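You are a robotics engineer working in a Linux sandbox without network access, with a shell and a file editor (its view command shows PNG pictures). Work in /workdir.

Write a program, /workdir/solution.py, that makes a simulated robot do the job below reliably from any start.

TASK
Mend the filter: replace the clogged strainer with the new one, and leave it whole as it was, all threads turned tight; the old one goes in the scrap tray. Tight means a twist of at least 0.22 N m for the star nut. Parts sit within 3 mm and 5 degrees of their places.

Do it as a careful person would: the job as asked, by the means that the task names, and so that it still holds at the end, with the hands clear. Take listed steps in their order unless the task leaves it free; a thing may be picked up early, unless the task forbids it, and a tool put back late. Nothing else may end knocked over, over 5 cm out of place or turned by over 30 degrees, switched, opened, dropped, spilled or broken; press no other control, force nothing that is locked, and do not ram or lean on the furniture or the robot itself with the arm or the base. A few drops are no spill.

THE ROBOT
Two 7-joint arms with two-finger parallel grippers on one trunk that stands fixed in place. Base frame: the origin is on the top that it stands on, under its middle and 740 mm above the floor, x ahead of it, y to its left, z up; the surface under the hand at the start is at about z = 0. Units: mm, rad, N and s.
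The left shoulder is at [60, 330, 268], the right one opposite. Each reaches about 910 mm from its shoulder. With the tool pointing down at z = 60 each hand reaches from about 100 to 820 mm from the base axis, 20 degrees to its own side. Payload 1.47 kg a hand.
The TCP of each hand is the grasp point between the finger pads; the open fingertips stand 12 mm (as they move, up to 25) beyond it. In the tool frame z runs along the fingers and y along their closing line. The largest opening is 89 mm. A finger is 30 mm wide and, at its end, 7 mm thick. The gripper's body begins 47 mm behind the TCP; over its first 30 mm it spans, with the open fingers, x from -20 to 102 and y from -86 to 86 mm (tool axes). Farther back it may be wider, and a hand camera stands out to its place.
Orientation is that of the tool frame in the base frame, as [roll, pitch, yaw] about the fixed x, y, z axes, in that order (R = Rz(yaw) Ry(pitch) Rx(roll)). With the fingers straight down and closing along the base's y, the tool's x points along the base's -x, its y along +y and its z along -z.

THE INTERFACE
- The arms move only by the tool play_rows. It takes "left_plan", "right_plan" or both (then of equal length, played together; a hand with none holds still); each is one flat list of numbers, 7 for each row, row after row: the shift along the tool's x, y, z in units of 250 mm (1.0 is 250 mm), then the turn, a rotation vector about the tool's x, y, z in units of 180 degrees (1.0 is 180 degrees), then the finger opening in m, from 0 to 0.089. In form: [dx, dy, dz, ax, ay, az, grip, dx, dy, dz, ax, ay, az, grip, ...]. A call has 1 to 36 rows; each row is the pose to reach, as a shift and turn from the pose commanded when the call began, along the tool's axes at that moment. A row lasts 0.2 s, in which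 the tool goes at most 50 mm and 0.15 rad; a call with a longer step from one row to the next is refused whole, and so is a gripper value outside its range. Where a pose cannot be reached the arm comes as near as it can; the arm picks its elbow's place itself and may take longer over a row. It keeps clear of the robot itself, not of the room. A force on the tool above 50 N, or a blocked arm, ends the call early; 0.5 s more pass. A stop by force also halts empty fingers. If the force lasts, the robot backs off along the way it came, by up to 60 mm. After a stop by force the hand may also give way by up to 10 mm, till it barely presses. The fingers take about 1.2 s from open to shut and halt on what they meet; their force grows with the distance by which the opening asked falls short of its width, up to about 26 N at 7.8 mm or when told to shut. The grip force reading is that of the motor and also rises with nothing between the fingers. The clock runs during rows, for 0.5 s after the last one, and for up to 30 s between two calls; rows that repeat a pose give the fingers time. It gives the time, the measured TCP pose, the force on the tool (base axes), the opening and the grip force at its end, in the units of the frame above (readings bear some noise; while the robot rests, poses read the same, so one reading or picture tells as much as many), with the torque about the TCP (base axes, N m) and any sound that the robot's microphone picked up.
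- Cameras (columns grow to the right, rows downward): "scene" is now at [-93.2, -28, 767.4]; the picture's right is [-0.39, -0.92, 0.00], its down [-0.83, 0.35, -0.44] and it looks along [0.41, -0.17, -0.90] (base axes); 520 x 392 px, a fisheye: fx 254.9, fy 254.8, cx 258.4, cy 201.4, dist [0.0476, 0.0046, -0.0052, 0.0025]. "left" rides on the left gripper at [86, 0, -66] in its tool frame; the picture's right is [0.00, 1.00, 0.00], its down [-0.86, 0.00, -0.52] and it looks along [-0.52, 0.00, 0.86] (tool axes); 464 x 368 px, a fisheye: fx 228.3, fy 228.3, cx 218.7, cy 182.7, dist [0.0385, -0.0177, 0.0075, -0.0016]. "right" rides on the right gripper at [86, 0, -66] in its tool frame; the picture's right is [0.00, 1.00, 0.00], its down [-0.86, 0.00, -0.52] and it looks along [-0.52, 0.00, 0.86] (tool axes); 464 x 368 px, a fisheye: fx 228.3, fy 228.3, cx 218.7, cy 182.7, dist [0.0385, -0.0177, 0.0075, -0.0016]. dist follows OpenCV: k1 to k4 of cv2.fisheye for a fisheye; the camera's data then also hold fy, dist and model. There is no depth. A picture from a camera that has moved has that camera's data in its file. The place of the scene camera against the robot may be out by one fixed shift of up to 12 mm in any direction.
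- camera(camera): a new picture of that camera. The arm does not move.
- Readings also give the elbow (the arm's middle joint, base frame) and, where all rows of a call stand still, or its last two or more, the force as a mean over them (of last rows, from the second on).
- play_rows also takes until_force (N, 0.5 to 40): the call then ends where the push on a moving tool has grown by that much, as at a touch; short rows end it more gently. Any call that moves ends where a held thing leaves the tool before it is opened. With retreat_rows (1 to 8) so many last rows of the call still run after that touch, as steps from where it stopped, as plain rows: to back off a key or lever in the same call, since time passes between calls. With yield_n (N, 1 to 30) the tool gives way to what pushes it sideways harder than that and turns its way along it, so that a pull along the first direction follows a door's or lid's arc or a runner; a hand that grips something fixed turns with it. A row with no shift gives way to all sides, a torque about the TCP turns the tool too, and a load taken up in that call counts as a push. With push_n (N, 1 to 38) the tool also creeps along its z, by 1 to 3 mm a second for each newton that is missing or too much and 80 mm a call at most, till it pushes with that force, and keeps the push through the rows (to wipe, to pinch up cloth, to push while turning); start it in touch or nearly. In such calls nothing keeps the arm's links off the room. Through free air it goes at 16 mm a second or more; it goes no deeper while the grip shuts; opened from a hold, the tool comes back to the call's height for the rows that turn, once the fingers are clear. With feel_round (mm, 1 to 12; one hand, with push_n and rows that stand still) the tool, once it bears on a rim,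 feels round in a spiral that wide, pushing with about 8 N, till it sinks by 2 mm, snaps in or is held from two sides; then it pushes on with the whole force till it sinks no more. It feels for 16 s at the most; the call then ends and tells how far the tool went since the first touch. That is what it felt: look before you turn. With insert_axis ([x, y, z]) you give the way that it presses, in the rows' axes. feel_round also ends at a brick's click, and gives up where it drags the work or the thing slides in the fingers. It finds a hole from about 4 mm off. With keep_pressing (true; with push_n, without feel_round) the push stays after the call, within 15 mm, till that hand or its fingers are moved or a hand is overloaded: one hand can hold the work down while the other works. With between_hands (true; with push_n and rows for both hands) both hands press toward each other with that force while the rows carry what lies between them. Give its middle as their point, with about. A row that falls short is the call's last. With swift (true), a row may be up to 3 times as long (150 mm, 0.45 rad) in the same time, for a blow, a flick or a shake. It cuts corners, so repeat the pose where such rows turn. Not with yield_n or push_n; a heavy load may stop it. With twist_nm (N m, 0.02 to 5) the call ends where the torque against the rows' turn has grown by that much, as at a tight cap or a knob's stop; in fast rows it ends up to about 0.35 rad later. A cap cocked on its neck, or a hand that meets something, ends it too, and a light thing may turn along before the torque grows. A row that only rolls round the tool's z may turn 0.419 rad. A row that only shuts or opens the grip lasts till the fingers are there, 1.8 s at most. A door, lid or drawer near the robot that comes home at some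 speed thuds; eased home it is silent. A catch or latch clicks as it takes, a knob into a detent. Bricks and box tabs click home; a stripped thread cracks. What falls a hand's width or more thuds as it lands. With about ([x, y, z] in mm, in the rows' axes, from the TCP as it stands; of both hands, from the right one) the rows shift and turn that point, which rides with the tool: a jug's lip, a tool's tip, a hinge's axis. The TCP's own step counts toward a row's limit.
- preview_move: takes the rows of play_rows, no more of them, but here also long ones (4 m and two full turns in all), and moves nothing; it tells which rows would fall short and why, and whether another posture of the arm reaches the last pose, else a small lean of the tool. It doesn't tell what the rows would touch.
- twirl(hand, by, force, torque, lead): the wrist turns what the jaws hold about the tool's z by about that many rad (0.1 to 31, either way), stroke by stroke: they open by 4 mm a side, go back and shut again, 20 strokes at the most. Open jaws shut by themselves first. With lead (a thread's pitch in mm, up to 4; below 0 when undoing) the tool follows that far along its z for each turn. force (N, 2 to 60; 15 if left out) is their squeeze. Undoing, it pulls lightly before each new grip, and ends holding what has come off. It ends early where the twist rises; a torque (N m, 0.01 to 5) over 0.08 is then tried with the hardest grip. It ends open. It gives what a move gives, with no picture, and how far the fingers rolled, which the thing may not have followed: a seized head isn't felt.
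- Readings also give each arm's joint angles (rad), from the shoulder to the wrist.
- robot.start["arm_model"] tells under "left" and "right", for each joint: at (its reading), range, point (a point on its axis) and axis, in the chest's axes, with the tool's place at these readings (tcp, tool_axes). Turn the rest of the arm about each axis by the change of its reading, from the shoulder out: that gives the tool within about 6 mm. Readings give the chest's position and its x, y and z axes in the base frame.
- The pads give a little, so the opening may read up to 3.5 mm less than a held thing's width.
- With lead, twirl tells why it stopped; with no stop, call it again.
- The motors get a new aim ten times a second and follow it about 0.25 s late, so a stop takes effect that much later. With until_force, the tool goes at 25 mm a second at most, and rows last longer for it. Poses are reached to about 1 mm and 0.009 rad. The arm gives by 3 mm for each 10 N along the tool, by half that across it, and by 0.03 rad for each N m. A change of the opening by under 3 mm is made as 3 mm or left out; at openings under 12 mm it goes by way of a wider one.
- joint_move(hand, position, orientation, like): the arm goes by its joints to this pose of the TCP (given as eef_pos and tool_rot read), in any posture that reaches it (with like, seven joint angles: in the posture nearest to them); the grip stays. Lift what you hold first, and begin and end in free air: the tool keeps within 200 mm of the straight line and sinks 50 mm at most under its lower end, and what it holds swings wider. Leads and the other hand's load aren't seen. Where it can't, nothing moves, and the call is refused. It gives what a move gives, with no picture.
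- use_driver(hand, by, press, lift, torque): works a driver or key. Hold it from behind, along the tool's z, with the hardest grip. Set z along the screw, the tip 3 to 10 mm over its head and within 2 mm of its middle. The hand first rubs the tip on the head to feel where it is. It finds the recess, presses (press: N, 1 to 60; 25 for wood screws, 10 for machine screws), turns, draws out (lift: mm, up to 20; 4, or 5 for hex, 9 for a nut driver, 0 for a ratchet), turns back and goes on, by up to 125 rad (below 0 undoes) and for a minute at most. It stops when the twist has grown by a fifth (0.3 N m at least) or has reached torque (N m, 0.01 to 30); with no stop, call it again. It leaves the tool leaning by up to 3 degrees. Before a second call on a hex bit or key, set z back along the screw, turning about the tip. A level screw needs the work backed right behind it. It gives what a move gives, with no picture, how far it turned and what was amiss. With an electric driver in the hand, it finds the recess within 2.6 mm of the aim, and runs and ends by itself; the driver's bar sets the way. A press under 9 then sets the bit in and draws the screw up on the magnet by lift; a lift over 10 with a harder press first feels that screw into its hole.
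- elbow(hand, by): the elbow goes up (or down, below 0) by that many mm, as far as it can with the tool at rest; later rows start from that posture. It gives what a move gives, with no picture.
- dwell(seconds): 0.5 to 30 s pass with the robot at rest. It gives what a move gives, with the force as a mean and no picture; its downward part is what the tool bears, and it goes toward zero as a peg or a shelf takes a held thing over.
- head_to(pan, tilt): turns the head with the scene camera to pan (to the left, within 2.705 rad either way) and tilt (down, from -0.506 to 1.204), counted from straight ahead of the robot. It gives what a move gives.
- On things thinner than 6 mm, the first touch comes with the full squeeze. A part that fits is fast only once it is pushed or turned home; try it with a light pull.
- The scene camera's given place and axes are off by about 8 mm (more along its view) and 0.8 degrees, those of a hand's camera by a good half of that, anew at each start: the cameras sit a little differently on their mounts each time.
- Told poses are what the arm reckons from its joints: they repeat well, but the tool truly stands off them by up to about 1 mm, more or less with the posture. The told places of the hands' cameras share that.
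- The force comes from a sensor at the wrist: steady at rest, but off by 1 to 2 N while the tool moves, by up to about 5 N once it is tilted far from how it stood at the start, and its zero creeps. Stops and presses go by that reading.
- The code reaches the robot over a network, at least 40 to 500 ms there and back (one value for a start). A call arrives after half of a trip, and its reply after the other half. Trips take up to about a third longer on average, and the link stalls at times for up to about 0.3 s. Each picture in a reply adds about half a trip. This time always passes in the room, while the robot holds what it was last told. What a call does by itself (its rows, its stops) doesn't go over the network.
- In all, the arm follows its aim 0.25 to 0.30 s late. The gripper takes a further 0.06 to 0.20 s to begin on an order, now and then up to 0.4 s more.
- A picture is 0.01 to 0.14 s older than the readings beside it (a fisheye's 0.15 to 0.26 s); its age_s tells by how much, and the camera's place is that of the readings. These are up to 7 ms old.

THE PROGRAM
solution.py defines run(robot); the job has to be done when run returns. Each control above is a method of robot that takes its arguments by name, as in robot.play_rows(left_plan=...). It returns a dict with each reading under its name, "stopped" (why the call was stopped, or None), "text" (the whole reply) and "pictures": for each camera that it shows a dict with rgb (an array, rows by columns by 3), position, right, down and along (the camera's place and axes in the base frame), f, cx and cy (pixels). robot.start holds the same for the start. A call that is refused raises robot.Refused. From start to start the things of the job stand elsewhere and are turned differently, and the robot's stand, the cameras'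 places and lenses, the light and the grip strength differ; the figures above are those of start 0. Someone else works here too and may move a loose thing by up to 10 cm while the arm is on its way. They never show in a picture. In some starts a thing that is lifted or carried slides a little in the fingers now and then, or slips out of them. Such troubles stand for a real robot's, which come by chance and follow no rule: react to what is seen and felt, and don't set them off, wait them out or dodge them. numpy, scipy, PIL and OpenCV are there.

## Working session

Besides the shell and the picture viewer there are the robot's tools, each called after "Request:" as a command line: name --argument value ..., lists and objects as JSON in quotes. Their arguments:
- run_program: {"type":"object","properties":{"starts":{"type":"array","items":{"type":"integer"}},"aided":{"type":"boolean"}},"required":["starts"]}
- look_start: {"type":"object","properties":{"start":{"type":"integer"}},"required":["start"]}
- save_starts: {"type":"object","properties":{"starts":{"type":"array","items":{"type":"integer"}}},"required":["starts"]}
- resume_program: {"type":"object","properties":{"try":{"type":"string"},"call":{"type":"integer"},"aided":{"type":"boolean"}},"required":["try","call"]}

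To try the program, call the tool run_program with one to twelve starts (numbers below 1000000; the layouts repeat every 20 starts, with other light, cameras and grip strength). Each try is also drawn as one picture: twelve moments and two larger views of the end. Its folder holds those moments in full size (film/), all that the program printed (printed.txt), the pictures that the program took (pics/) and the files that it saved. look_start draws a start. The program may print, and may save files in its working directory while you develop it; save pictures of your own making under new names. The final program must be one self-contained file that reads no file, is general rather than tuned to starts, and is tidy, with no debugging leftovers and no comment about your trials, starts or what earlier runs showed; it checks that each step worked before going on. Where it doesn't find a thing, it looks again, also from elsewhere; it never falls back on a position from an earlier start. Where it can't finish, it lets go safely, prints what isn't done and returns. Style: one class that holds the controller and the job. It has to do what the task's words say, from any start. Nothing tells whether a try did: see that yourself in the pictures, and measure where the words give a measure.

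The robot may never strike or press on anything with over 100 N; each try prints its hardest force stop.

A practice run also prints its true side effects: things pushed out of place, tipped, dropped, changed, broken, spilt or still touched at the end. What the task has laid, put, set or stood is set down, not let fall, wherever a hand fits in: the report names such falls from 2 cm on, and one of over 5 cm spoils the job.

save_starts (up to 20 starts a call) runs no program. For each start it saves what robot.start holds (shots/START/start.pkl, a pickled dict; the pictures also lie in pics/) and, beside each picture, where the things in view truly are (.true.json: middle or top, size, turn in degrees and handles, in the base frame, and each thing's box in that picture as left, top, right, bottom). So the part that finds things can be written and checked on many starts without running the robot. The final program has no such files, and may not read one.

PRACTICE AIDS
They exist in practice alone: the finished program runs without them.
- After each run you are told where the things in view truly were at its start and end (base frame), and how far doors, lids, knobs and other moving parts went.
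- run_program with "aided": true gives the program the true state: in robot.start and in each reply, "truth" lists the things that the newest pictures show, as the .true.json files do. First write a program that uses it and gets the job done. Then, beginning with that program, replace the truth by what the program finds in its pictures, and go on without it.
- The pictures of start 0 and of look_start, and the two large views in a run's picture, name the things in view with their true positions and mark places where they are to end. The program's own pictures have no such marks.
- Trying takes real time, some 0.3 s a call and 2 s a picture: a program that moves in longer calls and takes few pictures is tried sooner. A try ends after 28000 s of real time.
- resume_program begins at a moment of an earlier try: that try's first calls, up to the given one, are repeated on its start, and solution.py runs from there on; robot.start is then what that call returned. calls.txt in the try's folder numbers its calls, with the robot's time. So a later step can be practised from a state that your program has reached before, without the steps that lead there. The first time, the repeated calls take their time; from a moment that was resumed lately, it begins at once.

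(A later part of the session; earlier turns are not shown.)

View /workdir/runs/044_start107/film.png

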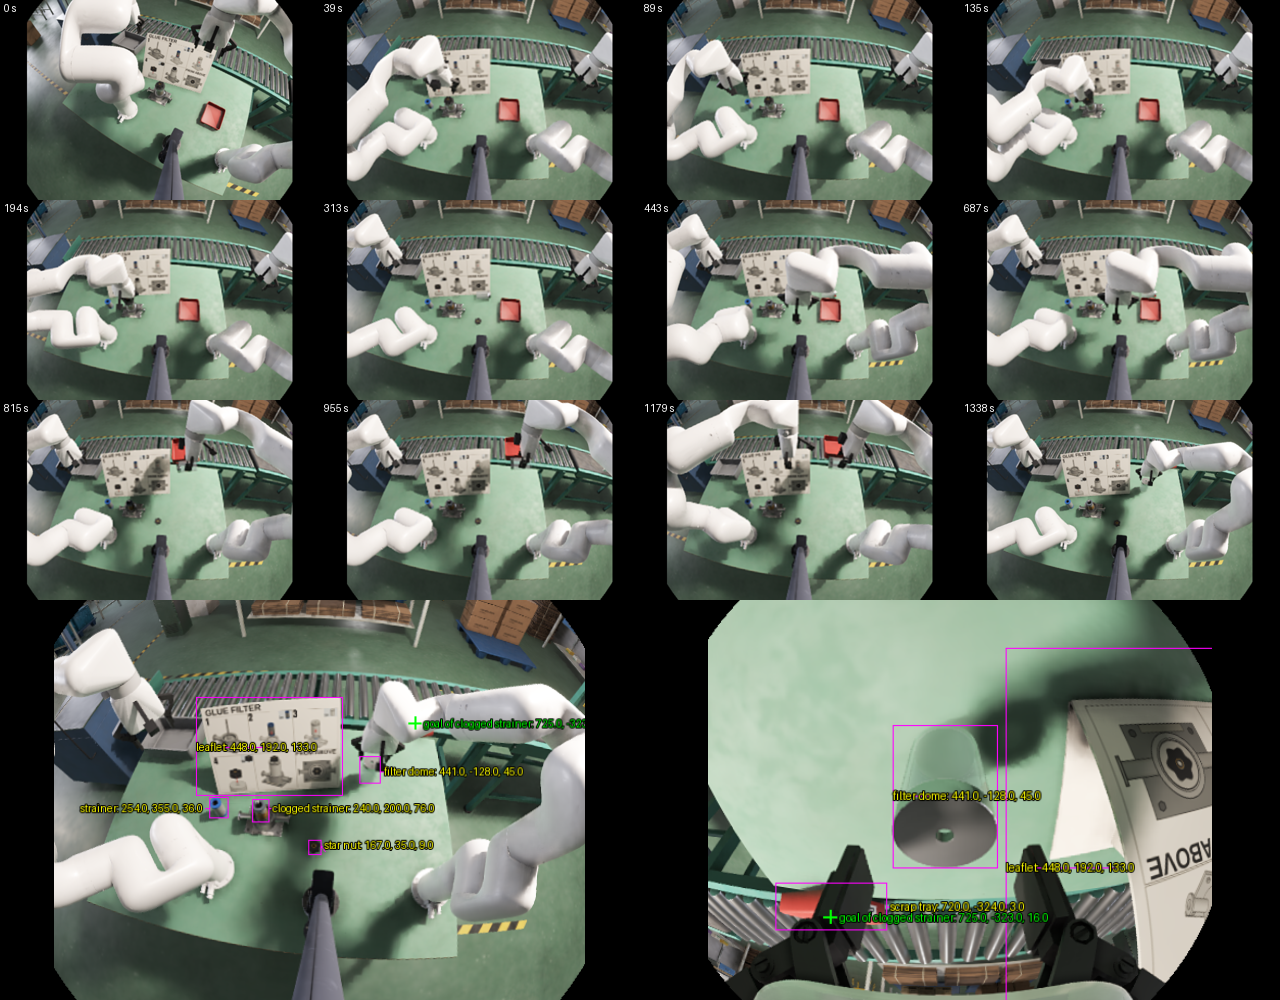

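```bash
cd /workdir && wc -l src/*.py && cat src/0_head.py src/1_move.py
```

```text
  100 src/0_head.py
  269 src/1_move.py
  203 src/2_see.py
  302 src/3_find.py
  467 src/4_job.py
 1341 total
"""Mend the glue filter: swap the clogged strainer for the new one and close the filter up tight.

Lengths are in mm, angles in rad, forces in N. A part's pose is a 4 x 4 matrix whose origin is the middle of its
top face and whose z runs up its axis. A hand's aim is [x, y, z, yaw, lean, bank], with the yaw unwrapped.
"""
from types import SimpleNamespace as Record

import cv2
import numpy as np
from scipy.optimize import least_squares
from scipy.spatial.transform import Rotation

SIDE = {'left': 1, 'right': -1}
DOWN = np.diag([-1.0, 1.0, -1.0])
WIDE = 89.0
ROD_TOP = 141.0
TRAY_FLOOR = 4.0
PITCH = 1.25
TIGHT = 0.22
STROKE = 4.0
SLIDE = 30
LOOKOUT = 235.0
POSTURE = [1.1, -0.5, -0.4, 2.0, -0.2, 1.6, -2.4]
MEETING = np.array([350.0, 0, 345])
UP = np.array([0, 0, 1.0, 0, 0, 0])
SCATTER = np.repeat([1.5, 0.009], 3)

# The map of the bench: its cells' size and the lines of their middles.
CELL = 5
MAP_X, MAP_Y = np.arange(-100, 800, CELL), np.arange(-650, 650, CELL)

# How far a fitted pose may shift along and tilt about its axes: on its end, on its side, askew, between the fingers.
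ON_END, ON_SIDE = (10, 10, 0.2, 0.002, 0.002), (0.3, 5, 5, 0.1, 0.01)
ASKEW, HELD = (5, 5, 5, 0.1, 0.1), (0.15, 1, 10, 0.01, 0.3)

# How a part rests, which is also the face of it that looks up.
UPRIGHT, LYING, INVERTED = 1, 0, -1

# How the colour changes outward across a rim.
ANY, LIGHTER, DARKER, WARMER, COOLER = (0, 0, 0), (0.6,) * 3, (-0.6,) * 3, (0.7, 0, -0.7), (-0.7, 0, 0.7)

# seat: height of the top on the filter. core: how far above the middle lies a point that can't be seen through.
# grasp, brim: how far beyond an end the TCP is, alone and when two hands hold.
# rims: radius, level, lobe height, face that shows it, shown from the side, colour change.
# wall: radius and two levels of the plain side. marks, for each way to rest: colour, weight, radius, level.
PARTS = {
    'nut': Record(
        name='star nut', radius=20, height=18, seat=148, core=0, grasp=9, brim=16.5, wall=None,
        rims=[(6.3, 0, 0, UPRIGHT, False, DARKER), (4, 0, 0, UPRIGHT, False, LIGHTER),
              (18.5, 0, 1.5, UPRIGHT, True, ANY), (18.5, -16.5, 1.5, INVERTED, True, LIGHTER)],
        marks={UPRIGHT: [('light', 1, 5.2, 0), ('light', -1, 11, 0), ('bench', -0.5, 12, 0), ('grey', 0.2, 12, 0)],
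               LYING: [('dark', 0.2, 19, -4), ('dark', 0.2, 19, -14), ('ground', -0.5, 19, -9),
                       ('ground', 0.5, 28, -9)],
               INVERTED: [('dark', 0.4, 13, -17), ('ground', -0.5, 13, -17), ('ground', 0.5, 30, -17),
                          ('light', -1.5, 5.2, -18), ('light', 1.5, 12, -17)]}),
    'dome': Record(
        name='dome', radius=28, height=90, seat=130, core=39, grasp=-8, brim=-6, wall=(27.6, -32, -85),
        rims=[(27.7, 0, 0, UPRIGHT, True, ANY), (4.6, -0.3, 0, UPRIGHT, False, ANY),
              (27.8, -12, 0, INVERTED, True, ANY), (9.6, -12.3, 0, INVERTED, False, ANY),
              (28, -90, 0, INVERTED, True, ANY)],
        marks={UPRIGHT: [('grey', 0.5, 12, 0), ('grey', 0.5, 23, 0), ('grey', -0.3, 35, 0), ('blue', -1, 16, 0)],
               LYING: [('grey', 0.4, 28, -6), ('grey', 0.3, 27, -45), ('grey', 0.3, 27, -80), ('grey', -0.5, 36, -45)],
               INVERTED: [('grey', 0.6, 17, -12), ('grey', 0.4, 17, -90), ('grey', -0.3, 35, -90)]}),
    'new': Record(
        name='new strainer', radius=19, height=72, seat=112, core=0, grasp=0, brim=-2, wall=(18, -30, -60),
        rims=[(19, 0, 0, UPRIGHT, True, WARMER), (9.5, -1.5, 0, UPRIGHT, False, ANY), (19, -8, 0, LYING, True, WARMER),
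              (18.5, -64, 0, LYING, True, COOLER), (19, -72, 0, INVERTED, True, WARMER)],
        marks={UPRIGHT: [('blue', 1, 15, 0), ('blue', -0.5, 28, 0)],
               LYING: [('blue', 0.5, 19, -4), ('blue', 0.5, 19, -68), ('blue', -0.5, 18, -36)]}),
    'old': Record(
        name='clogged strainer', radius=19, height=72, seat=112, core=0, grasp=0, brim=-2, wall=(18, -30, -60),
        rims=[(19, 0, 0, UPRIGHT, True, ANY), (9.5, -1.5, 0, UPRIGHT, False, ANY), (19, -8, 0, LYING, True, ANY),
              (18.5, -64, 0, LYING, True, COOLER), (19, -72, 0, INVERTED, True, ANY)],
        marks={UPRIGHT: [('grey', 0.4, 15, 0), ('brass', 0.8, 12, -75)],
               LYING: [('grey', 0.3, 19, -4), ('grey', 0.3, 19, -68), ('brass', 0.6, 18, -52)]}),
}
FILTER = Record(marks={UPRIGHT: [('dark', 1, 12, 0), ('grey', 1, 42, -142), ('bench', 1, 100, -148)]})


class FilterMender:
    """The controller of both arms and the job that they do."""

    def __init__(self, robot):
        self.robot = robot
        self.readings = robot.start
        self.aim = {hand: self.measured(hand, 0) for hand in SIDE}
        self.grip = {hand: WIDE for hand in SIDE}
        self.mount = {camera: np.zeros(6) for camera in ('scene', *SIDE)}
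        self.bare = np.zeros((len(MAP_X), len(MAP_Y), 2), bool)
        self.fixtures = np.zeros(self.bare.shape[:2])
        self.axis = {}
        self.seats = {}
        self.places = {}
        self.last_seen = {}
        self.slipped = set()
        self.tried = []
        self.tray = None
        self.main = 'left'
        self.held = None

    # ---------------------------------------------------------------- moving

    @classmethod
    def tool(cls, aim):
        """The tool's pose at one aim or at many."""
        aim = np.asarray(aim, float)
        pose = cls.pose(aim[..., :3])
        pose[..., :3, :3] = Rotation.from_euler('ZXY', aim[..., [3, 5, 4]] * [1, 1, -1]).as_matrix() @ DOWN
        return pose

    def measured(self, hand, near_yaw):
        turn = Rotation.from_euler('xyz', self.readings[hand + '_tool_rot']).as_matrix() @ DOWN
        angles = Rotation.from_matrix(turn).as_euler('ZXY')[[0, 2, 1]] * [1, -1, 1]
        angles[0] += 2 * np.pi * round((near_yaw - angles[0]) / (2 * np.pi))
        return np.append(self.readings[hand + '_eef_pos'], angles)

    def actual(self, hand):
        return self.measured(hand, self.aim[hand][3])

    def force(self, hand):
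        return np.array(self.readings.get(hand + '_mean force', self.readings[hand + '_force']))

    def plan(self, hand, aims, grips):
        """The rows that take a hand through these aims."""
        steps = np.linalg.inv(self.tool(self.aim[hand])) @ self.tool(aims)
        turns = Rotation.from_matrix(steps[:, :3, :3]).as_rotvec()
        for before, turn in zip(turns, turns[1:]):
            if np.linalg.norm(turn - before) > np.pi:
                turn *= 1 - 2 * np.pi / np.linalg.norm(turn)
        rows = np.column_stack([steps[:, :3, 3] / 250, turns / np.pi, np.broadcast_to(grips, len(aims)) / 1000])
        return {hand + '_plan': rows.ravel().tolist()}

    def play(self, hand, aims, grips=None, **limits):
        """Take a hand through the aims. True if it got to the last one, False if a given limit stopped it."""
        aims = np.array(aims)
        grips = np.broadcast_to(self.grip[hand] if grips is None else grips, len(aims))
        for first in range(0, len(aims), 36):
            start, rows = self.aim[hand], aims[first:first + 36]
            self.readings = self.robot.play_rows(**self.plan(hand, rows, grips[first:first + 36]), **limits)
            self.aim[hand], self.grip[hand] = rows[-1].copy(), grips[first + len(rows) - 1]
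            actual = self.measured(hand, (start[3] + rows[-1, 3]) / 2)
            miss, way = abs(actual - rows[-1]), (rows[-1] - start)[:3]
            if self.readings['stopped'] or miss[:3].max() > 6 + 0.02 * np.linalg.norm(way) or miss[3:].max() > 0.08:
                self.aim[hand] = actual
                if 'until_force' in limits and way.any() and miss[3:].max() < 0.03:
                    self.aim[hand] = start + (rows[-1] - start) * ((actual - start)[:3] @ way) / (way @ way)
                self.check_hold(hand)
                if limits:
                    return False
                raise InterruptedError(f"the {hand} hand was stopped: {self.readings['stopped'] or 'out of reach'}")
            self.check_hold(hand)
        return True

    def settle(self, hand):
        """Draw the aim toward the measured pose, which scatters about it, so that relative moves don't drift."""
        miss = self.actual(hand) - self.aim[hand]
        self.aim[hand] += miss - 0.7 * np.clip(miss, -SCATTER, SCATTER)

    def holds(self, hand):
        return self.held is not None and self.held.hand == hand

    def check_hold(self, hand):
        if self.holds(hand):
            left = 'left the' in (self.readings['stopped'] or '')
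            if left or self.readings[hand + '_finger_gap'] < 12:
                part, self.held = self.held.part, None
                self.last_seen[part] = self.actual(hand)[:2]
                self.slipped.add(part)
                raise InterruptedError(f'the {PARTS[part].name} slipped out of the fingers')

    @staticmethod
    def line(start, goal, step=45):
        """Aims along a straight move, each within a row's reach of the one before."""
        change = abs(goal - start)
        count = max(np.linalg.norm(change[:3]) / step, change[3:].sum() / (0.14 if change[:2].any() else 0.13), 1)
        return np.linspace(start, goal, int(np.ceil(count)) + 1)[1:]

    def move(self, hand, goal, step=45, **limits):
        return self.play(hand, self.line(self.aim[hand], goal, step), **limits)

    def rise(self, hand, by, step=45, **limits):
        return self.move(hand, self.aim[hand] + by * UP, step, **limits)

    def set_grip(self, hand, opening):
        self.play(hand, [self.aim[hand]] * 2, opening)

    def rest(self, seconds=0.5):
        self.readings = self.robot.dwell(seconds=seconds)

    @staticmethod
    def polar(hand, place):
        """Distance and heading of one place or many from a hand's shoulder."""
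        x, y = place[..., 0] - 60, place[..., 1] - 330 * SIDE[hand]
        return np.hypot(x, y), np.arctan2(y, x)

    def facing(self, hand, place):
        """The aim at a place with the camera toward the robot, as far as the wrist's range lets it be."""
        yaw = SIDE[hand] * max(0, SIDE[hand] * self.polar(hand, np.asarray(place))[1] + 0.4)
        return np.array([*place, yaw, 0, 0], float)

    def route(self, hand, goal):
        """The legs of a way to the goal: up, across above all that stands there and round the shoulder, and down."""
        start = self.aim[hand]
        across = np.linspace(start, goal, 200)
        distance, heading = self.polar(hand, across)
        bulge = np.maximum(min(distance[0], distance[-1], 250) - distance, 0)
        across[:, :2] += bulge[:, None] * np.column_stack([np.cos(heading), np.sin(heading)])
        lowest = (across[::8, 2] - self.clearance(across[::8], self.hull(hand), self.relief(15))).max()
        lowest += 10 + SLIDE * self.holds(hand)
        across[:, 2] = np.linspace(max(start[2], lowest), max(goal[2], lowest), len(across))
        steps = abs(np.diff(across, axis=0))
        rows = np.append(0, np.maximum(np.linalg.norm(steps[:, :3], axis=1) / 45, steps[:, 3:].sum(1) / 0.14).cumsum())
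        marks = np.linspace(0, rows[-1], int(rows[-1]) + 2)[1:]
        legs = [np.column_stack([np.interp(marks, rows, column) for column in across.T])]
        if across[0, 2] > start[2] + 1:
            legs[0] = np.vstack([self.line(start, across[0]), across[0], across[0], legs[0]])
        if across[-1, 2] > goal[2] + 1:
            legs.append(self.line(across[-1], goal))
        else:
            legs[-1][-1] = goal
        return legs

    def reaches(self, hand, goal, *further):
        """Whether a hand can travel to the goal and go on through the further aims, with the other hand away."""
        self.make_way(hand)
        aims = np.vstack(self.route(hand, goal))
        aims = np.vstack([aims[::-1][::max(3, len(aims) // 30 + 1)][::-1], *further])
        try:
            return 'fall short' not in self.robot.preview_move(**self.plan(hand, aims, self.grip[hand]))['text']
        except self.robot.Refused:
            return False

    def travel(self, hand, goal, opening=None):
        """Go to an aim through free air, after sending the other hand out of the way."""
        self.make_way(hand)
        self.follow(hand, goal, opening)

    def follow(self, hand, goal, opening=None):
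        for leg in self.route(hand, goal):
            self.play(hand, leg, opening)
            self.settle(hand)
        elbow = self.readings[hand + '_elbow'][2]
        if elbow < 330:
            self.readings = self.robot.elbow(hand=hand, by=460 - elbow)

    @staticmethod
    def other(hand):
        return 'left' if hand == 'right' else 'right'

    def make_way(self, hand):
        self.withdraw(self.other(hand))

    def home(self, hand):
        return self.facing(hand, (300, 450 * SIDE[hand], 340))

    def is_home(self, hand):
        return np.linalg.norm((self.home(hand) - self.aim[hand])[:3]) < 20

    def withdraw(self, hand):
        if not self.is_home(hand):
            self.follow(hand, self.home(hand), WIDE)

    def unwind(self, hand):
        """Take a hand home by its joints, into the posture that the unwrapped yaws count from."""
        self.rise(hand, 400 - self.aim[hand][2])
        self.aim[hand] = self.home(hand) + 60 * UP
        turn = Rotation.from_matrix(self.tool(self.aim[hand])[:3, :3]).as_euler('xyz')
        self.readings = self.robot.joint_move(
            hand=hand, position=self.aim[hand][:3].tolist(), orientation=turn.tolist(), like=POSTURE)
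        self.move(hand, self.home(hand))

    # ---------------------------------------------------------------- room to move

    def note_bench(self, view):
        """Mark the cells of the map, on the bench and a little above it, that this view shows to be empty."""
        bench = cv2.erode(view.colours['bench'] * (view.rgb.mean(2) > 35), np.ones((3, 3), np.uint8))
        seen = self.sample(bench, self.project(view, self.grid(MAP_X, MAP_Y, [0, 22])))
        self.bare |= seen.reshape(self.bare.shape) > 0.8

    def covered(self):
        return cv2.medianBlur((~self.bare.all(2)).astype(np.uint8), 3)

    @staticmethod
    def within(place, radius):
        return np.hypot(MAP_X[:, None] - place[0], MAP_Y - place[1]) <= radius

    def note_fixtures(self):
        """Keep the heights of the filter's body and of the leaflet behind it, which rises steeply from its front."""
        axis, covered = self.axis[self.main], self.covered()
        behind = ~self.within(axis, 70) & (MAP_X[:, None] > axis[0]) & (self.tray_depth(MAP_X[:, None], MAP_Y) < -25)
        hidden = cv2.medianBlur((~self.bare[..., 0]).astype(np.uint8), 3)
        big = cv2.morphologyEx(hidden * behind, cv2.MORPH_OPEN, np.ones((15, 15), np.uint8))
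        labels = cv2.connectedComponents(big)[1]
        leaflet = big * np.isin(labels, labels[:, abs(MAP_Y - axis[1]) < 150])
        body = self.within(axis, 95) * cv2.morphologyEx(covered, cv2.MORPH_CLOSE, np.ones((3, 3), np.uint8))
        self.fixtures = np.max([2.8 * CELL * leaflet.cumsum(0), 38 * body, 46 * self.within(axis, 40)], 0).clip(0, 270)

    def relief(self, margin, without=None):
        """Heights over the map, widened by a margin. What isn't known is taken to rise steeply from its edge."""
        if not self.axis:
            return np.full(self.fixtures.shape, 270.0)
        axis = self.axis[self.main]
        heights = np.minimum(2.8 * CELL * cv2.distanceTransform(self.covered(), cv2.DIST_L2, 5), 270)
        heights[self.within(axis, 95)] = 0
        for part, pose in self.places.items():
            heights[self.within(pose[:3, 3], PARTS[part].radius + 25) & (heights < 75)] = 0
        heights = np.maximum(heights, self.fixtures)
        if self.tray is not None:
            depth = self.tray_depth(MAP_X[:, None], MAP_Y)
            heights[depth > -25] = 0
            heights[abs(depth - 4) < 5] = 36
        for part in self.places.keys() - {without}:
            shape, pose = PARTS[part], self.places[part]
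            for point in self.spine(part, pose):
                top = point[2] + shape.radius * np.hypot(*pose[:2, 2])
                heights = np.maximum(heights, top * self.within(point, shape.radius))
        if without is None or self.where(without) != 'filter':
            heights = np.maximum(heights, ROD_TOP * self.within(axis, 7))
        size = 2 * round(margin / CELL) + 1
        return cv2.dilate(heights, cv2.getStructuringElement(cv2.MORPH_ELLIPSE, (size, size)))

    def room(self, without=None):
        """How far each cell of the map lies from anything that stands on the bench."""
        return CELL * cv2.distanceTransform((self.relief(0, without) == 0).astype(np.uint8), cv2.DIST_L2, 5)

    def spine(self, part, pose):
        return self.carry(pose, np.outer(np.linspace(0, -PARTS[part].height, 6), [0, 0, 1]))

    @staticmethod
    def boxes(opening):
        """Opposite corners of boxes round the gripper's camera, body, links and fingers, in the tool's frame."""
        half = opening / 2
        side = np.array([[(40, 0, -137), (105, 50, -47)], [(-40, 0, -137), (40, half + 42, -47)],
                         [(-18, half, -47), (18, half + 36, -14)], [(-15, half, -14), (15, half + 9, 24)]])
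        return np.stack([side, side * [1, -1, 1]], 1).reshape(-1, 2, 3)

    def hull(self, hand, opening=None):
        """Points of the gripper and of what it holds, in the tool's frame."""
        points = np.vstack([self.grid(*map(np.linspace, one, other, (abs(other - one) / (13, 13, 45)).astype(int) + 2))
                            for one, other in self.boxes(opening or self.readings[hand + '_finger_gap'])])
        if self.holds(hand):
            shape = PARTS[self.held.part]
            rings = [self.ring(radius, level) for radius in (8, shape.radius - 2) for level in (-2, 2 - shape.height)]
            points = np.vstack([points, self.carry(self.held.pose, np.vstack(rings))])
        return points

    def clearance(self, aims, hull, heights):
        """How far the hull stays above the heights at one aim or at each of many."""
        points = self.carry(self.tool(aims), hull)
        return (points[..., 2] - heights[self.cell(points)]).min(-1)

    @staticmethod
    def cell(points):
        return tuple(np.clip(np.rint((points[..., i] - line[0]) / CELL).astype(int), 0, len(line) - 1)
                     for i, line in enumerate((MAP_X, MAP_Y)))

    def choose(self, options, hull, without, lift):
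        """The cheapest of the (cost, hand, aim) options that has room and that the arm reaches from above."""
        options = [(cost, hand, aim) for cost, hand, aim in options
                   if 0.2 < SIDE[hand] * (aim[3] - self.polar(hand, aim)[1]) < 2 * np.pi - 0.4]
        aims = np.reshape([aim for _, _, aim in options], (-1, 6))
        tight, easy, roomy = (self.clearance(aims, hull, self.relief(margin, without)) > 0.5 for margin in (0, 5, 20))
        costs = np.array([cost for cost, _, _ in options]) - 8 * easy - 2 * roomy
        for index in [index for index in np.argsort(costs) if tight[index]][:60]:
            _, hand, aim = options[index]
            if self.reaches(hand, aim + lift * UP, aim + lift / 2 * UP, aim, aim - 8 * UP):
                return hand, aim
        return None, None
```

```bash
cd /workdir && cat src/4_job.py
```

```text
    # ---------------------------------------------------------------- taking and placing

    def in_hand(self, part, pose, aim):
        """A part's pose in the tool's frame. The new strainer's top is whichever end points away from the camera."""
        pose = np.linalg.inv(self.tool(aim)) @ pose
        turned = part == 'new' and pose[0, 2] > 0.7
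        return pose @ self.pose([0, 0, -PARTS[part].height], [np.pi, 0, 0]) if turned else pose

    @staticmethod
    def slant(pose):
        """The lean of the tool that makes a part held in this pose stand or lie square on the bench."""
        return (np.arctan2(-pose[0, 2], -pose[2, 2]) + np.pi / 4) % (np.pi / 2) - np.pi / 4

    def free_end(self, pose):
        """How far the top of a part held in this pose stands out from the pads."""
        return ((pose[:3, 3] - self.grid([-15, 15], [0], [-3, 24])) @ pose[:3, 2]).min()

    def can_offer(self, part, pose):
        """Whether the other hand can take a part that is held in this pose by its top."""
        return pose[2, 2] > -0.35 and pose[0, 2] < 0.35 and self.free_end(pose) > 21.5 - PARTS[part].brim

    def grasps(self, part, preferred, shallow=False):
        """Ways to take a part where it is now, as (cost, hand, aim); those tried in vain cost more.

        The pads close square to its axis. A shallow grasp only pinches it with their tips.
        """
        pose, shape, options = self.places[part], PARTS[part], []
        axis, stance = pose[:3, 2], self.stance(pose)
        levels = {UPRIGHT: [shape.grasp - 12], INVERTED: [12 - shape.height - shape.brim],
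                  LYING: [shape.brim - 42, 42 - shape.brim - shape.height, -8, 8 - shape.height]}[stance]
        if shallow and stance == LYING:
            levels = -shape.height * np.array([0.25, 0.5, 0.75])
        for hand in SIDE:
            facing = self.facing(hand, pose[:3, 3])[3]
            yaws = (facing if abs(axis[2]) > 0.99 else np.arctan2(axis[1], axis[0])) + np.arange(-18, 19) * np.pi / 6
            for yaw in yaws[abs(yaws - facing) < 2 * np.pi]:
                across = axis[1] * np.cos(yaw) - axis[0] * np.sin(yaw)
                if not (stance or abs(across) < 0.1 or shallow and part == 'nut'):
                    continue
                banks = [-np.arctan2(across * stance, abs(axis[2]))] if stance else [0, -0.3, 0.3, -0.6, 0.6]
                for bank, lean, level in self.grid(banks, (0, 0.27, -0.27, 0.55, -0.55), levels):
                    if abs(bank) > 0.31 + 0.3 * shallow:
                        continue
                    aim = np.array([*pose[:3, 3] + level * axis, yaw, lean, bank])
                    along = self.tool(aim)[:3, 2]
                    aim[:3] -= (12 + 10 * shallow) * along + shallow * shape.radius / 2 * (along - along @ axis * axis)
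                    aim[2] = max(aim[2], 26.5 + 10 * abs(lean) + (shape.radius + 14) * abs(bank))
                    held = self.in_hand(part, pose, aim)
                    handy = shallow or part == 'old' or self.stance(held) == -UPRIGHT or self.can_offer(part, held)
                    cost = 8 * abs(lean) + 12 * abs(self.slant(held)) + 10 * abs(bank) + 0.6 * abs(yaw - facing)
                    cost += 3 * (hand != preferred) + 12 * (not handy) + 0.03 * abs(level + shape.height / 2)
                    options.append((cost + 4 * self.tries(aim), hand, aim))
        return options

    def tries(self, aim):
        """How often a hand has gone to about this aim since a part was last taken."""
        return sum((abs(aim - tried) < 20 * SCATTER).all() for tried in self.tried)

    def pick(self, part, preferred):
        """Close in on a part, looking on the way, and lift it. Does nothing more if the part has been moved."""
        shape, first = PARTS[part], self.places[part]
        opening = 2 * shape.radius + 18
        hand, aim = self.choose(self.grasps(part, preferred), self.hull(preferred, opening), part, 80)
        if hand is None:
            return self.drag_out(part, preferred)
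        self.tried.append(aim.copy())
        offset = aim[:3] - self.middle(part, first)
        self.travel(hand, aim + 80 * UP, opening)
        for height in (80, 32 - shape.grasp, 0):
            if height < 80 and not self.move(hand, aim + height * UP, 4, until_force=5):
                raise InterruptedError(f'the fingers met something on the way down to the {shape.name}')
            if not self.watch(hand, part) or self.places[part][:3, 2] @ first[:3, 2] < 0.985:
                self.rise(hand, 80 - height)
                return
            aim[:2] = (self.middle(part, self.places[part]) + offset)[:2]
        seated, place = self.where(part) == 'filter', self.middle(part, self.places[part])[:2]
        if seated and part in ('nut', 'dome'):
            self.seats[part, hand] = place
        self.move(hand, aim)
        self.set_grip(hand, 0)
        if abs(self.readings[hand + '_finger_gap'] - 2 * shape.radius) > 5:
            raise InterruptedError(f'the fingers did not close on the {shape.name}')
        self.take_hold(hand, part)
        if seated and part == 'nut':
            self.unscrew(hand)
        if np.linalg.norm(place - self.axis[hand]) < 30:
            self.draw_off(hand, part)
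        else:
            self.rise(hand, 20, 10)

    def ways_out(self, part, ways):
        """The few of these shifts along the bench that would give a part most room, best first."""
        radius, spine = PARTS[part].radius, self.spine(part, self.places[part])
        room = self.room(part)[self.cell(spine + np.linspace(0, ways, 8)[:, :, None])]
        squeeze = (np.minimum(room[0], radius) - room).max((0, 2))
        worth = np.minimum(room[-1], radius + 40).mean(1) - 4 * squeeze - 0.1 * np.linalg.norm(ways, axis=1)
        return np.pad(ways[np.argsort(-worth)[:8]], ((0, 0), (0, 3)))

    def shoves(self, part, way):
        """Ways to put the fingertips behind a part so as to push it along a way, as (cost, hand, aim)."""
        radius, spine = PARTS[part].radius, self.spine(part, self.places[part])
        heading, options = way[:3] / np.linalg.norm(way), []
        tip = spine.mean(0) - (np.ptp(spine @ heading) / 2 + radius + 26) * heading
        tip[2] = min(tip[2], radius)
        yaws = np.arctan2(way[1], way[0]) + np.arange(-18, 19) * np.pi / 6
        for yaw, lean, bank, aside in self.grid(yaws, (0, 0.27, -0.27), (0, 0.3, -0.3), (0, 7, -7)):
            aim = np.array([*tip + aside * np.cross(heading, UP[:3]), yaw, lean, bank])
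            aim[:3] -= 24 * self.tool(aim)[:3, 2]
            cost = 8 * abs(lean) + 10 * abs(bank) + 0.5 * abs(aside) + 4 * self.tries(aim)
            options += [(cost + 0.6 * abs(yaw - self.facing(hand, tip)[3]), hand, aim) for hand in SIDE]
        return options

    def drag_out(self, part, preferred):
        """Slide a part that is too hemmed in to be taken into the open. A lying one is rather shoved than pinched."""
        pose, heights, grasps = self.places[part], self.relief(0, part), self.grasps(part, preferred, True)
        around = np.vstack([self.ring(length, 0, 24) for length in (35, 70, 105)])
        square = np.vstack([self.ring(length, 0, 4) for length in (120, 200)])
        square = self.carry(self.pose(0, [0, 0, np.arctan2(pose[1, 2], pose[0, 2])]), square)
        pinches = [(2 * PARTS[part].radius + 4, way, grasps, part) for way in self.ways_out(part, around)]
        shoves = [(14, way, self.shoves(part, way), None) for way in self.ways_out(part, square)]
        for opening, way, options, without in shoves + pinches if self.stance(pose) == LYING else pinches + shoves:
            aims, hull = np.reshape([aim for _, _, aim in options], (-1, 6)), self.hull(preferred, opening)
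            free = np.min([self.clearance(aims + share * way, hull, heights) for share in np.linspace(0, 1, 8)], 0) > 0
            hand, aim = self.choose([options[index] for index in np.flatnonzero(free)], hull, without, 80)
            if hand:
                break
        else:
            raise InterruptedError(f'no hand can get at the {PARTS[part].name}')
        self.tried.append(aim)
        self.travel(hand, aim + 80 * UP, opening)
        back = np.append(-12 * self.tool(aim)[:3, 2], [0, 0, 0])
        if self.move(hand, aim + back, 4, until_force=4):
            self.move(hand, aim, 2, until_force=3)
            self.set_grip(hand, 0)
            self.move(hand, self.aim[hand] + way, 4, until_force=8)
            self.set_grip(hand, opening + 4)
        self.move(hand, self.aim[hand] + back, 4)
        self.forget(part)
        self.last_seen[part] = self.actual(hand)[:2]

    def take_hold(self, hand, part):
        """Note how the part sits in the fingers while it still rests, which tells its distance and tilt."""
        view, resting = self.look(hand), self.forget(part)
        found = self.refit(view, part, resting)
        if found.share > 0.45 and found.pose[:3, 2] @ resting[:3, 2] > 0.9:
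            resting = found.pose
        self.held, self.tried = Record(hand=hand, part=part, pose=self.in_hand(part, resting, self.actual(hand))), []

    def hand_over(self):
        """Turn a part that was picked up lying or upside down: the other hand takes it by its top in mid-air."""
        giver, part = self.held.hand, self.held.part
        taker, shape = self.other(giver), PARTS[part]
        back = np.array([0, 90 * SIDE[giver], 0, 0, 0, 0])
        self.travel(giver, np.array([*MEETING, SIDE[giver] * 1.5 * np.pi, 0, 0]) + back)
        self.look_at_held()
        pose = self.held.pose
        if not self.can_offer(part, pose):
            return
        offer = np.array([*MEETING, self.aim[giver][3], np.arctan2(pose[0, 2], pose[2, 2]) + np.pi / 2, 0])
        offer[:3] -= self.tool(offer)[:3, :3] @ pose[:3, 3]
        brim = max(shape.brim, 25.5 - self.free_end(pose))
        take = np.array([*MEETING - [0, brim * SIDE[giver], 0], SIDE[taker] * np.pi / 2, -np.pi / 2, 0])
        self.move(giver, offer + back)
        self.follow(taker, take * [1, 1, 1, 1, 0, 1] - back, 2 * shape.radius + 26)
        self.move(taker, take - back)
        self.move(giver, offer, 15)
        self.move(taker, take - back / 2, 15)
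        self.move(taker, take, 3, until_force=5)
        self.set_grip(taker, 0)
        taken = abs(self.readings[taker + '_finger_gap'] - 2 * shape.radius) < 5
        if taken:
            pose = np.linalg.inv(self.tool(self.actual(taker))) @ self.tool(self.actual(giver)) @ pose
            self.held = Record(hand=taker, part=part, pose=pose)
        self.set_grip(giver if taken else taker, 2 * shape.radius + 26)
        self.move(taker, take - back, 15)
        self.move(giver, offer + back)
        for hand in (giver, taker):
            self.move(hand, self.aim[hand] * [1, 1, 1, 1, 0, 1])
        if not taken:
            raise InterruptedError(f'the other hand missed the {shape.name}')

    def draw_off(self, hand, part):
        """Lift the held part clear of the rod."""
        if not self.rise(hand, ROD_TOP + 14 + PARTS[part].height / 2 - self.held_middle()[2], 5, until_force=10):
            raise InterruptedError(f'the {PARTS[part].name} caught on the rod')

    def carrying(self, middle, yaw):
        """The aim that holds the part square to the bench with its middle at this place."""
        aim = np.array([*middle, yaw, self.slant(self.held.pose), 0])
        aim[:3] -= self.tool(aim)[:3, :3] @ self.middle(self.held.part, self.held.pose)
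        return aim

    def held_pose(self):
        return self.tool(self.actual(self.held.hand)) @ self.held.pose

    def held_middle(self):
        return self.middle(self.held.part, self.held_pose())

    def placings(self, middle, best=0):
        """Ways to hold the part at a place, as (cost, hand, aim), with yaws in sixths of a half turn from facing it."""
        hand = self.held.hand
        yaw = self.facing(hand, middle)[3]
        return [(0.3 * abs(sixths - best), hand, self.carrying(middle, yaw + SIDE[hand] * sixths * np.pi / 6))
                for sixths in range(best - 2, 10)]

    def parking_spots(self, stance):
        """Roomy places on the bench for the held part, best first."""
        part = self.held.part
        spots, room = self.grid(MAP_X[::4], MAP_Y[::4]), self.room()[::4, ::4].ravel() - PARTS[part].radius
        cost = np.linalg.norm(spots - self.held_middle()[:2], axis=1)
        cost += 5 * np.maximum((65 if stance == UPRIGHT else 110) - room, 0)
        for hand in SIDE:
            cost += 2 * np.maximum(330 - self.polar(hand, spots)[0], 0)
        if self.where('old') != 'tray':
            lane = np.linspace(self.axis[self.main], self.tray.middle, 20)
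            cost += 2 * np.maximum(70 - np.linalg.norm(spots[:, None] - lane, axis=2).min(1), 0)
        usable = (room > 25) & (spots[:, 0] > 130) & (spots[:, 0] < 450) & (abs(spots[:, 1]) < 450)
        return [np.append(spot, self.level(part, stance)) for spot in spots[usable][np.argsort(cost[usable])][:12]]

    def put(self, goal):
        """Take the held part to its goal, or to a free place on the bench if this hold can't get it there."""
        hand, part, stance = self.held.hand, self.held.part, -self.stance(self.held.pose)
        if goal == 'filter' and stance == UPRIGHT and self.seat():
            return
        in_tray = np.append(self.tray.middle, TRAY_FLOOR + self.level(part, stance))
        hull = self.hull(hand, 2 * PARTS[part].radius + 16)
        for spot in [in_tray] * (goal == 'tray') + self.parking_spots(stance):
            _, aim = self.choose(self.placings(spot + [0, 0, 6]), hull, None, 30)
            if aim is not None:
                break
        else:
            raise RuntimeError(f'there is no place to set the {PARTS[part].name} down')
        self.travel(hand, aim + (55 if spot is in_tray else 20) * UP)
        view = self.look_at_held()
        if spot is in_tray and self.find_tray(view) and self.tray_depth(*spot[:2]) < 50:
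            return
        self.move(hand, self.carrying(spot + [0, 0, 20], aim[3]), 15)
        self.move(hand, self.carrying(spot + [0, 0, 6], aim[3]), 4, until_force=3)
        self.move(hand, self.carrying(spot - [0, 0, 6], aim[3]), 1.5, until_force=3)
        self.release(spot[2])

    def seat(self):
        """Lower the held part over the rod and let go once it is home. False if it won't go there in this hold."""
        hand, part = self.held.hand, self.held.part
        shape = PARTS[part]
        home = shape.seat - shape.height / 2 + (8 if part == 'nut' else 0)
        centre = self.seats.get((part, hand), self.axis[hand])
        above = np.append(centre, ROD_TOP + 8 + shape.height / 2)
        _, aim = self.choose(self.placings(above, 3 * (part == 'nut')), self.hull(hand), None, 10)
        if aim is None:
            return False
        self.travel(hand, aim + 6 * UP)
        for tries, offset in enumerate(np.vstack([np.zeros((2, 3)), self.ring(1.5, 0, 4)])):
            self.look_at_held()
            self.move(hand, self.carrying(above + offset, aim[3]), 10)
            self.settle(hand)
            near, deep = (self.carrying(offset + [*centre, z], aim[3]) for z in (min(home + 30, above[2]), home - 3))
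            if self.move(hand, near, 4, until_force=4):
                self.move(hand, deep, 1.5, until_force=4)
            if self.held_middle()[2] > home + 1.5:
                self.move(hand, deep, 1.5, until_force=5)
            self.look_at_held()
            if self.start_thread(hand, tries > 0) if part == 'nut' else self.held_middle()[2] < home + 3:
                self.release(home)
                return True
            self.draw_off(hand, part)
        return False

    def release(self, level):
        """Let go of the part, whose middle is at this level, draw back and look where it has ended."""
        hand, part = self.held.hand, self.held.part
        self.places[part] = self.pose([0, 0, level - self.held_middle()[2]]) @ self.held_pose()
        self.held = None
        self.set_grip(hand, 2 * PARTS[part].radius + 16)
        self.rise(hand, 45, 15)
        self.watch(hand, part)

    def transfer(self, part, goal, preferred=None):
        """Do the next thing that gets a part to its goal, once every part has been seen. True if it is there."""
        if not self.held:
            for name in reversed(PARTS):
                if not (name in self.places or self.search(name, 0.6) or self.search(name, 0.5)):
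                    raise RuntimeError(f'the {PARTS[name].name} is nowhere to be seen')
            if self.where(part) == goal and not (goal == 'tray' and part in self.slipped):
                return True
            self.slipped.discard(part)
            self.pick(part, preferred or self.main)
        elif goal != 'tray' and self.can_offer(part, self.held.pose):
            self.hand_over()
        else:
            self.put(goal)
        return False

    def recover(self):
        """After a mishap, get empty hands clear, and trust no loose part to be where it was."""
        self.rest(2)
        for part in list(self.places):
            if not self.held and self.where(part) not in ('filter', 'tray'):
                self.forget(part)
        for hand in SIDE:
            if not (self.is_home(hand) or self.holds(hand)):
                self.set_grip(hand, max(self.grip[hand], 70))
                self.rise(hand, 40, until_force=15)

    # ---------------------------------------------------------------- the thread

    def turn(self, hand, angle, count, lift=0.0, tug=0.0, **limits):
        """Roll the gripped nut by an angle, counter-clockwise from above, following its thread."""
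        rows = np.linspace(0, angle, count + 1)[1:, None] * [0, 0, PITCH / (2 * np.pi), 1, 0, 0] + lift * UP
        return self.play(hand, self.aim[hand] + np.vstack([rows] + [rows[-1] + tug * UP] * 4 * (tug > 0)), **limits)

    def regrip(self, hand, yaw, height):
        """Let go of the nut, roll to a yaw and take it again, nearer to where the rod has been pulling the hand."""
        start, goal = self.aim[hand].copy(), self.aim[hand].copy()
        start[:3] = goal[:3] = *(start + 0.4 * (self.actual(hand) - start))[:2], height
        goal[3] = yaw
        rows = np.linspace(start, goal, int(abs(yaw - start[3]) / 0.4) + 2)
        grips = [self.grip[hand]] + [50] * (len(rows) + 1) + [0] * 3
        self.play(hand, [start, *rows] + [goal] * 4, grips)

    def stroke_yaws(self, hand):
        yaw = self.facing(hand, (*self.axis[hand], 0))[3]
        return sorted((yaw, yaw + SIDE[hand] * STROKE))

    def unscrew(self, hand):
        """Undo the gripped nut stroke by stroke, pulling lightly, till it comes away in the fingers."""
        low, high = self.stroke_yaws(hand)
        height, slack = self.aim[hand][2], self.force(hand)[2]
        for _ in range(16):
            angle = high - self.aim[hand][3]
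            self.turn(hand, angle, int(angle / 0.4) + 1, lift=1.0, tug=1.5)
            if slack - self.force(hand)[2] < 3 and self.rise(hand, 6, 1, until_force=4):
                return
            height += PITCH * angle / (2 * np.pi)
            self.regrip(hand, low, height)
        self.held = None
        raise RuntimeError('the star nut does not come off')

    def start_thread(self, hand, feel):
        """Turn the held nut a little way on, if need be after feeling for the rod. True if it then bears a pull."""
        if feel:
            down = -self.tool(self.aim[hand])[2, :3]
            self.readings = self.robot.play_rows(**self.plan(hand, [self.aim[hand]] * 2, 0), push_n=6, feel_round=4,
                                                 insert_axis=down.tolist())
            self.aim[hand] = self.actual(hand)
            self.check_hold(hand)
        lift = self.carrying(self.held_middle(), self.aim[hand][3])
        yaws = self.aim[hand][3] - np.linspace(0.1, 0.8, 8)
        rows = [self.carrying(self.held_middle() - [0, 0, 1], yaw) + self.aim[hand] - lift for yaw in yaws]
        self.play(hand, rows)
        return not self.rise(hand, 8, 1, until_force=5)

    def wring(self, hand):
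        """Turn the snug nut on in small steps till it is well tight or the pads slip. Returns the twist it bore."""
        torques, twist = [0] * 6, 0
        while len(torques) < 50 and twist < TIGHT + 0.16:
            self.turn(hand, -0.03, 1)
            torques.append(self.readings[hand + '_torque'][2])
            twist = max(twist, np.mean(torques[-6:]))
        return twist

    def tighten(self):
        """Run the nut down the rod and turn it tight. True if it is then seen on its seat."""
        if not self.transfer('nut', 'filter'):
            return False
        hand, shape = self.main, PARTS['nut']
        low, high = self.stroke_yaws(hand)
        height, torques = self.places['nut'][2, 3] + shape.grasp, [0]
        aim = np.array([*self.axis[hand], height, low if hand == 'left' else high, 0, 0])
        self.travel(hand, aim + 36 * UP, 56)
        self.move(hand, aim, 4, until_force=5)
        for _ in range(16):
            self.regrip(hand, high, height)
            if not self.turn(hand, -STROKE, 11, lift=-0.5, twist_nm=0.15):
                self.regrip(hand, high, height)
                torques.append(self.wring(hand))
                if max(torques) > TIGHT + 0.04 or sum(torque > 0.1 for torque in torques) > 2:
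                    break
            height = max(height - PITCH * STROKE / (2 * np.pi), shape.seat + shape.grasp)
        self.set_grip(hand, 56)
        self.rise(hand, 45, 15)
        if max(torques) < TIGHT:
            raise RuntimeError(f'the star nut holds only {max(torques):.2f} N m')
        self.places['nut'][2, 3] = shape.seat
        return self.watch(hand, 'nut') and self.where('nut') == 'filter'

    # ---------------------------------------------------------------- the job

    def survey(self):
        """Find the filter, the tray and the new strainer."""
        for hand in SIDE:
            self.unwind(hand)
        for pan, tilt in ((0.1, 1.1), (-0.3, 1.0), (0.4, 1.0)):
            self.readings = self.robot.head_to(pan=pan, tilt=tilt)
            scene = self.look('scene')
            if self.find_tray(scene) and self.find_filter(scene):
                break
            for hand in SIDE:
                self.withdraw(hand)
        else:
            raise RuntimeError('the filter and the tray were not both found')
        self.find_tray(scene)
        for part in ('nut', 'dome', 'old'):
            self.places[part] = self.pose([*self.axis[self.main], PARTS[part].seat])
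        poses = self.pose(self.grid(np.arange(40, 560, 3), np.arange(-500, 500, 3), [PARTS['new'].height]))
        score = self.colour_match(scene, PARTS['new'], poses)
        if score.max() > 0.4:
            self.last_seen['new'] = poses[score.argmax(), :2, 3]
        return True

    def scrap(self):
        """Get the clogged strainer into the tray. True once a look from afar bears out where the tray is."""
        if not self.transfer('old', 'tray', 'left' if self.tray.middle[1] > 0 else 'right'):
            return False
        for hand in SIDE:
            self.withdraw(hand)
        self.find_tray(self.look('scene'))
        return self.where('old') == 'tray'

    def persist(self, step, *arguments):
        """Go on with a step, recovering from each mishap, till it reports that it is done."""
        shaken = False
        for _ in range(24):
            try:
                if shaken:
                    self.recover()
                    shaken = False
                if step(*arguments):
                    return
            except InterruptedError as trouble:
                print(f'Trying again: {trouble}.')
                shaken = True
        raise RuntimeError('the step keeps failing')

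    def clear_away(self):
        """Set down whatever is still held, and take the hands away."""
        try:
            if self.held:
                self.put('bench')
            for hand in SIDE:
                if not self.is_home(hand):
                    self.set_grip(hand, max(self.grip[hand], 60))
                    self.withdraw(hand)
        except (RuntimeError, InterruptedError, self.robot.Refused) as trouble:
            print(f'The hands are not clear: {trouble}.')

    def mend(self):
        steps = [('find the parts', self.survey),
                 ('take the star nut off', self.transfer, 'nut', 'bench'),
                 ('take the dome off', self.transfer, 'dome', 'bench'),
                 ('scrap the clogged strainer', self.scrap),
                 ('fit the new strainer', self.transfer, 'new', 'filter'),
                 ('put the dome back', self.transfer, 'dome', 'filter'),
                 ('put the star nut back', self.transfer, 'nut', 'filter'),
                 ('tighten the star nut', self.tighten)]
        try:
            while steps:
                self.persist(*steps[0][1:])
                steps.pop(0)
            print('The filter is mended.')
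        except (RuntimeError, self.robot.Refused) as trouble:
            print(f"Gave up because {trouble}. Not done: {', '.join(step[0] for step in steps)}.")
        self.clear_away()


def run(robot):
    FilterMender(robot).mend()
```

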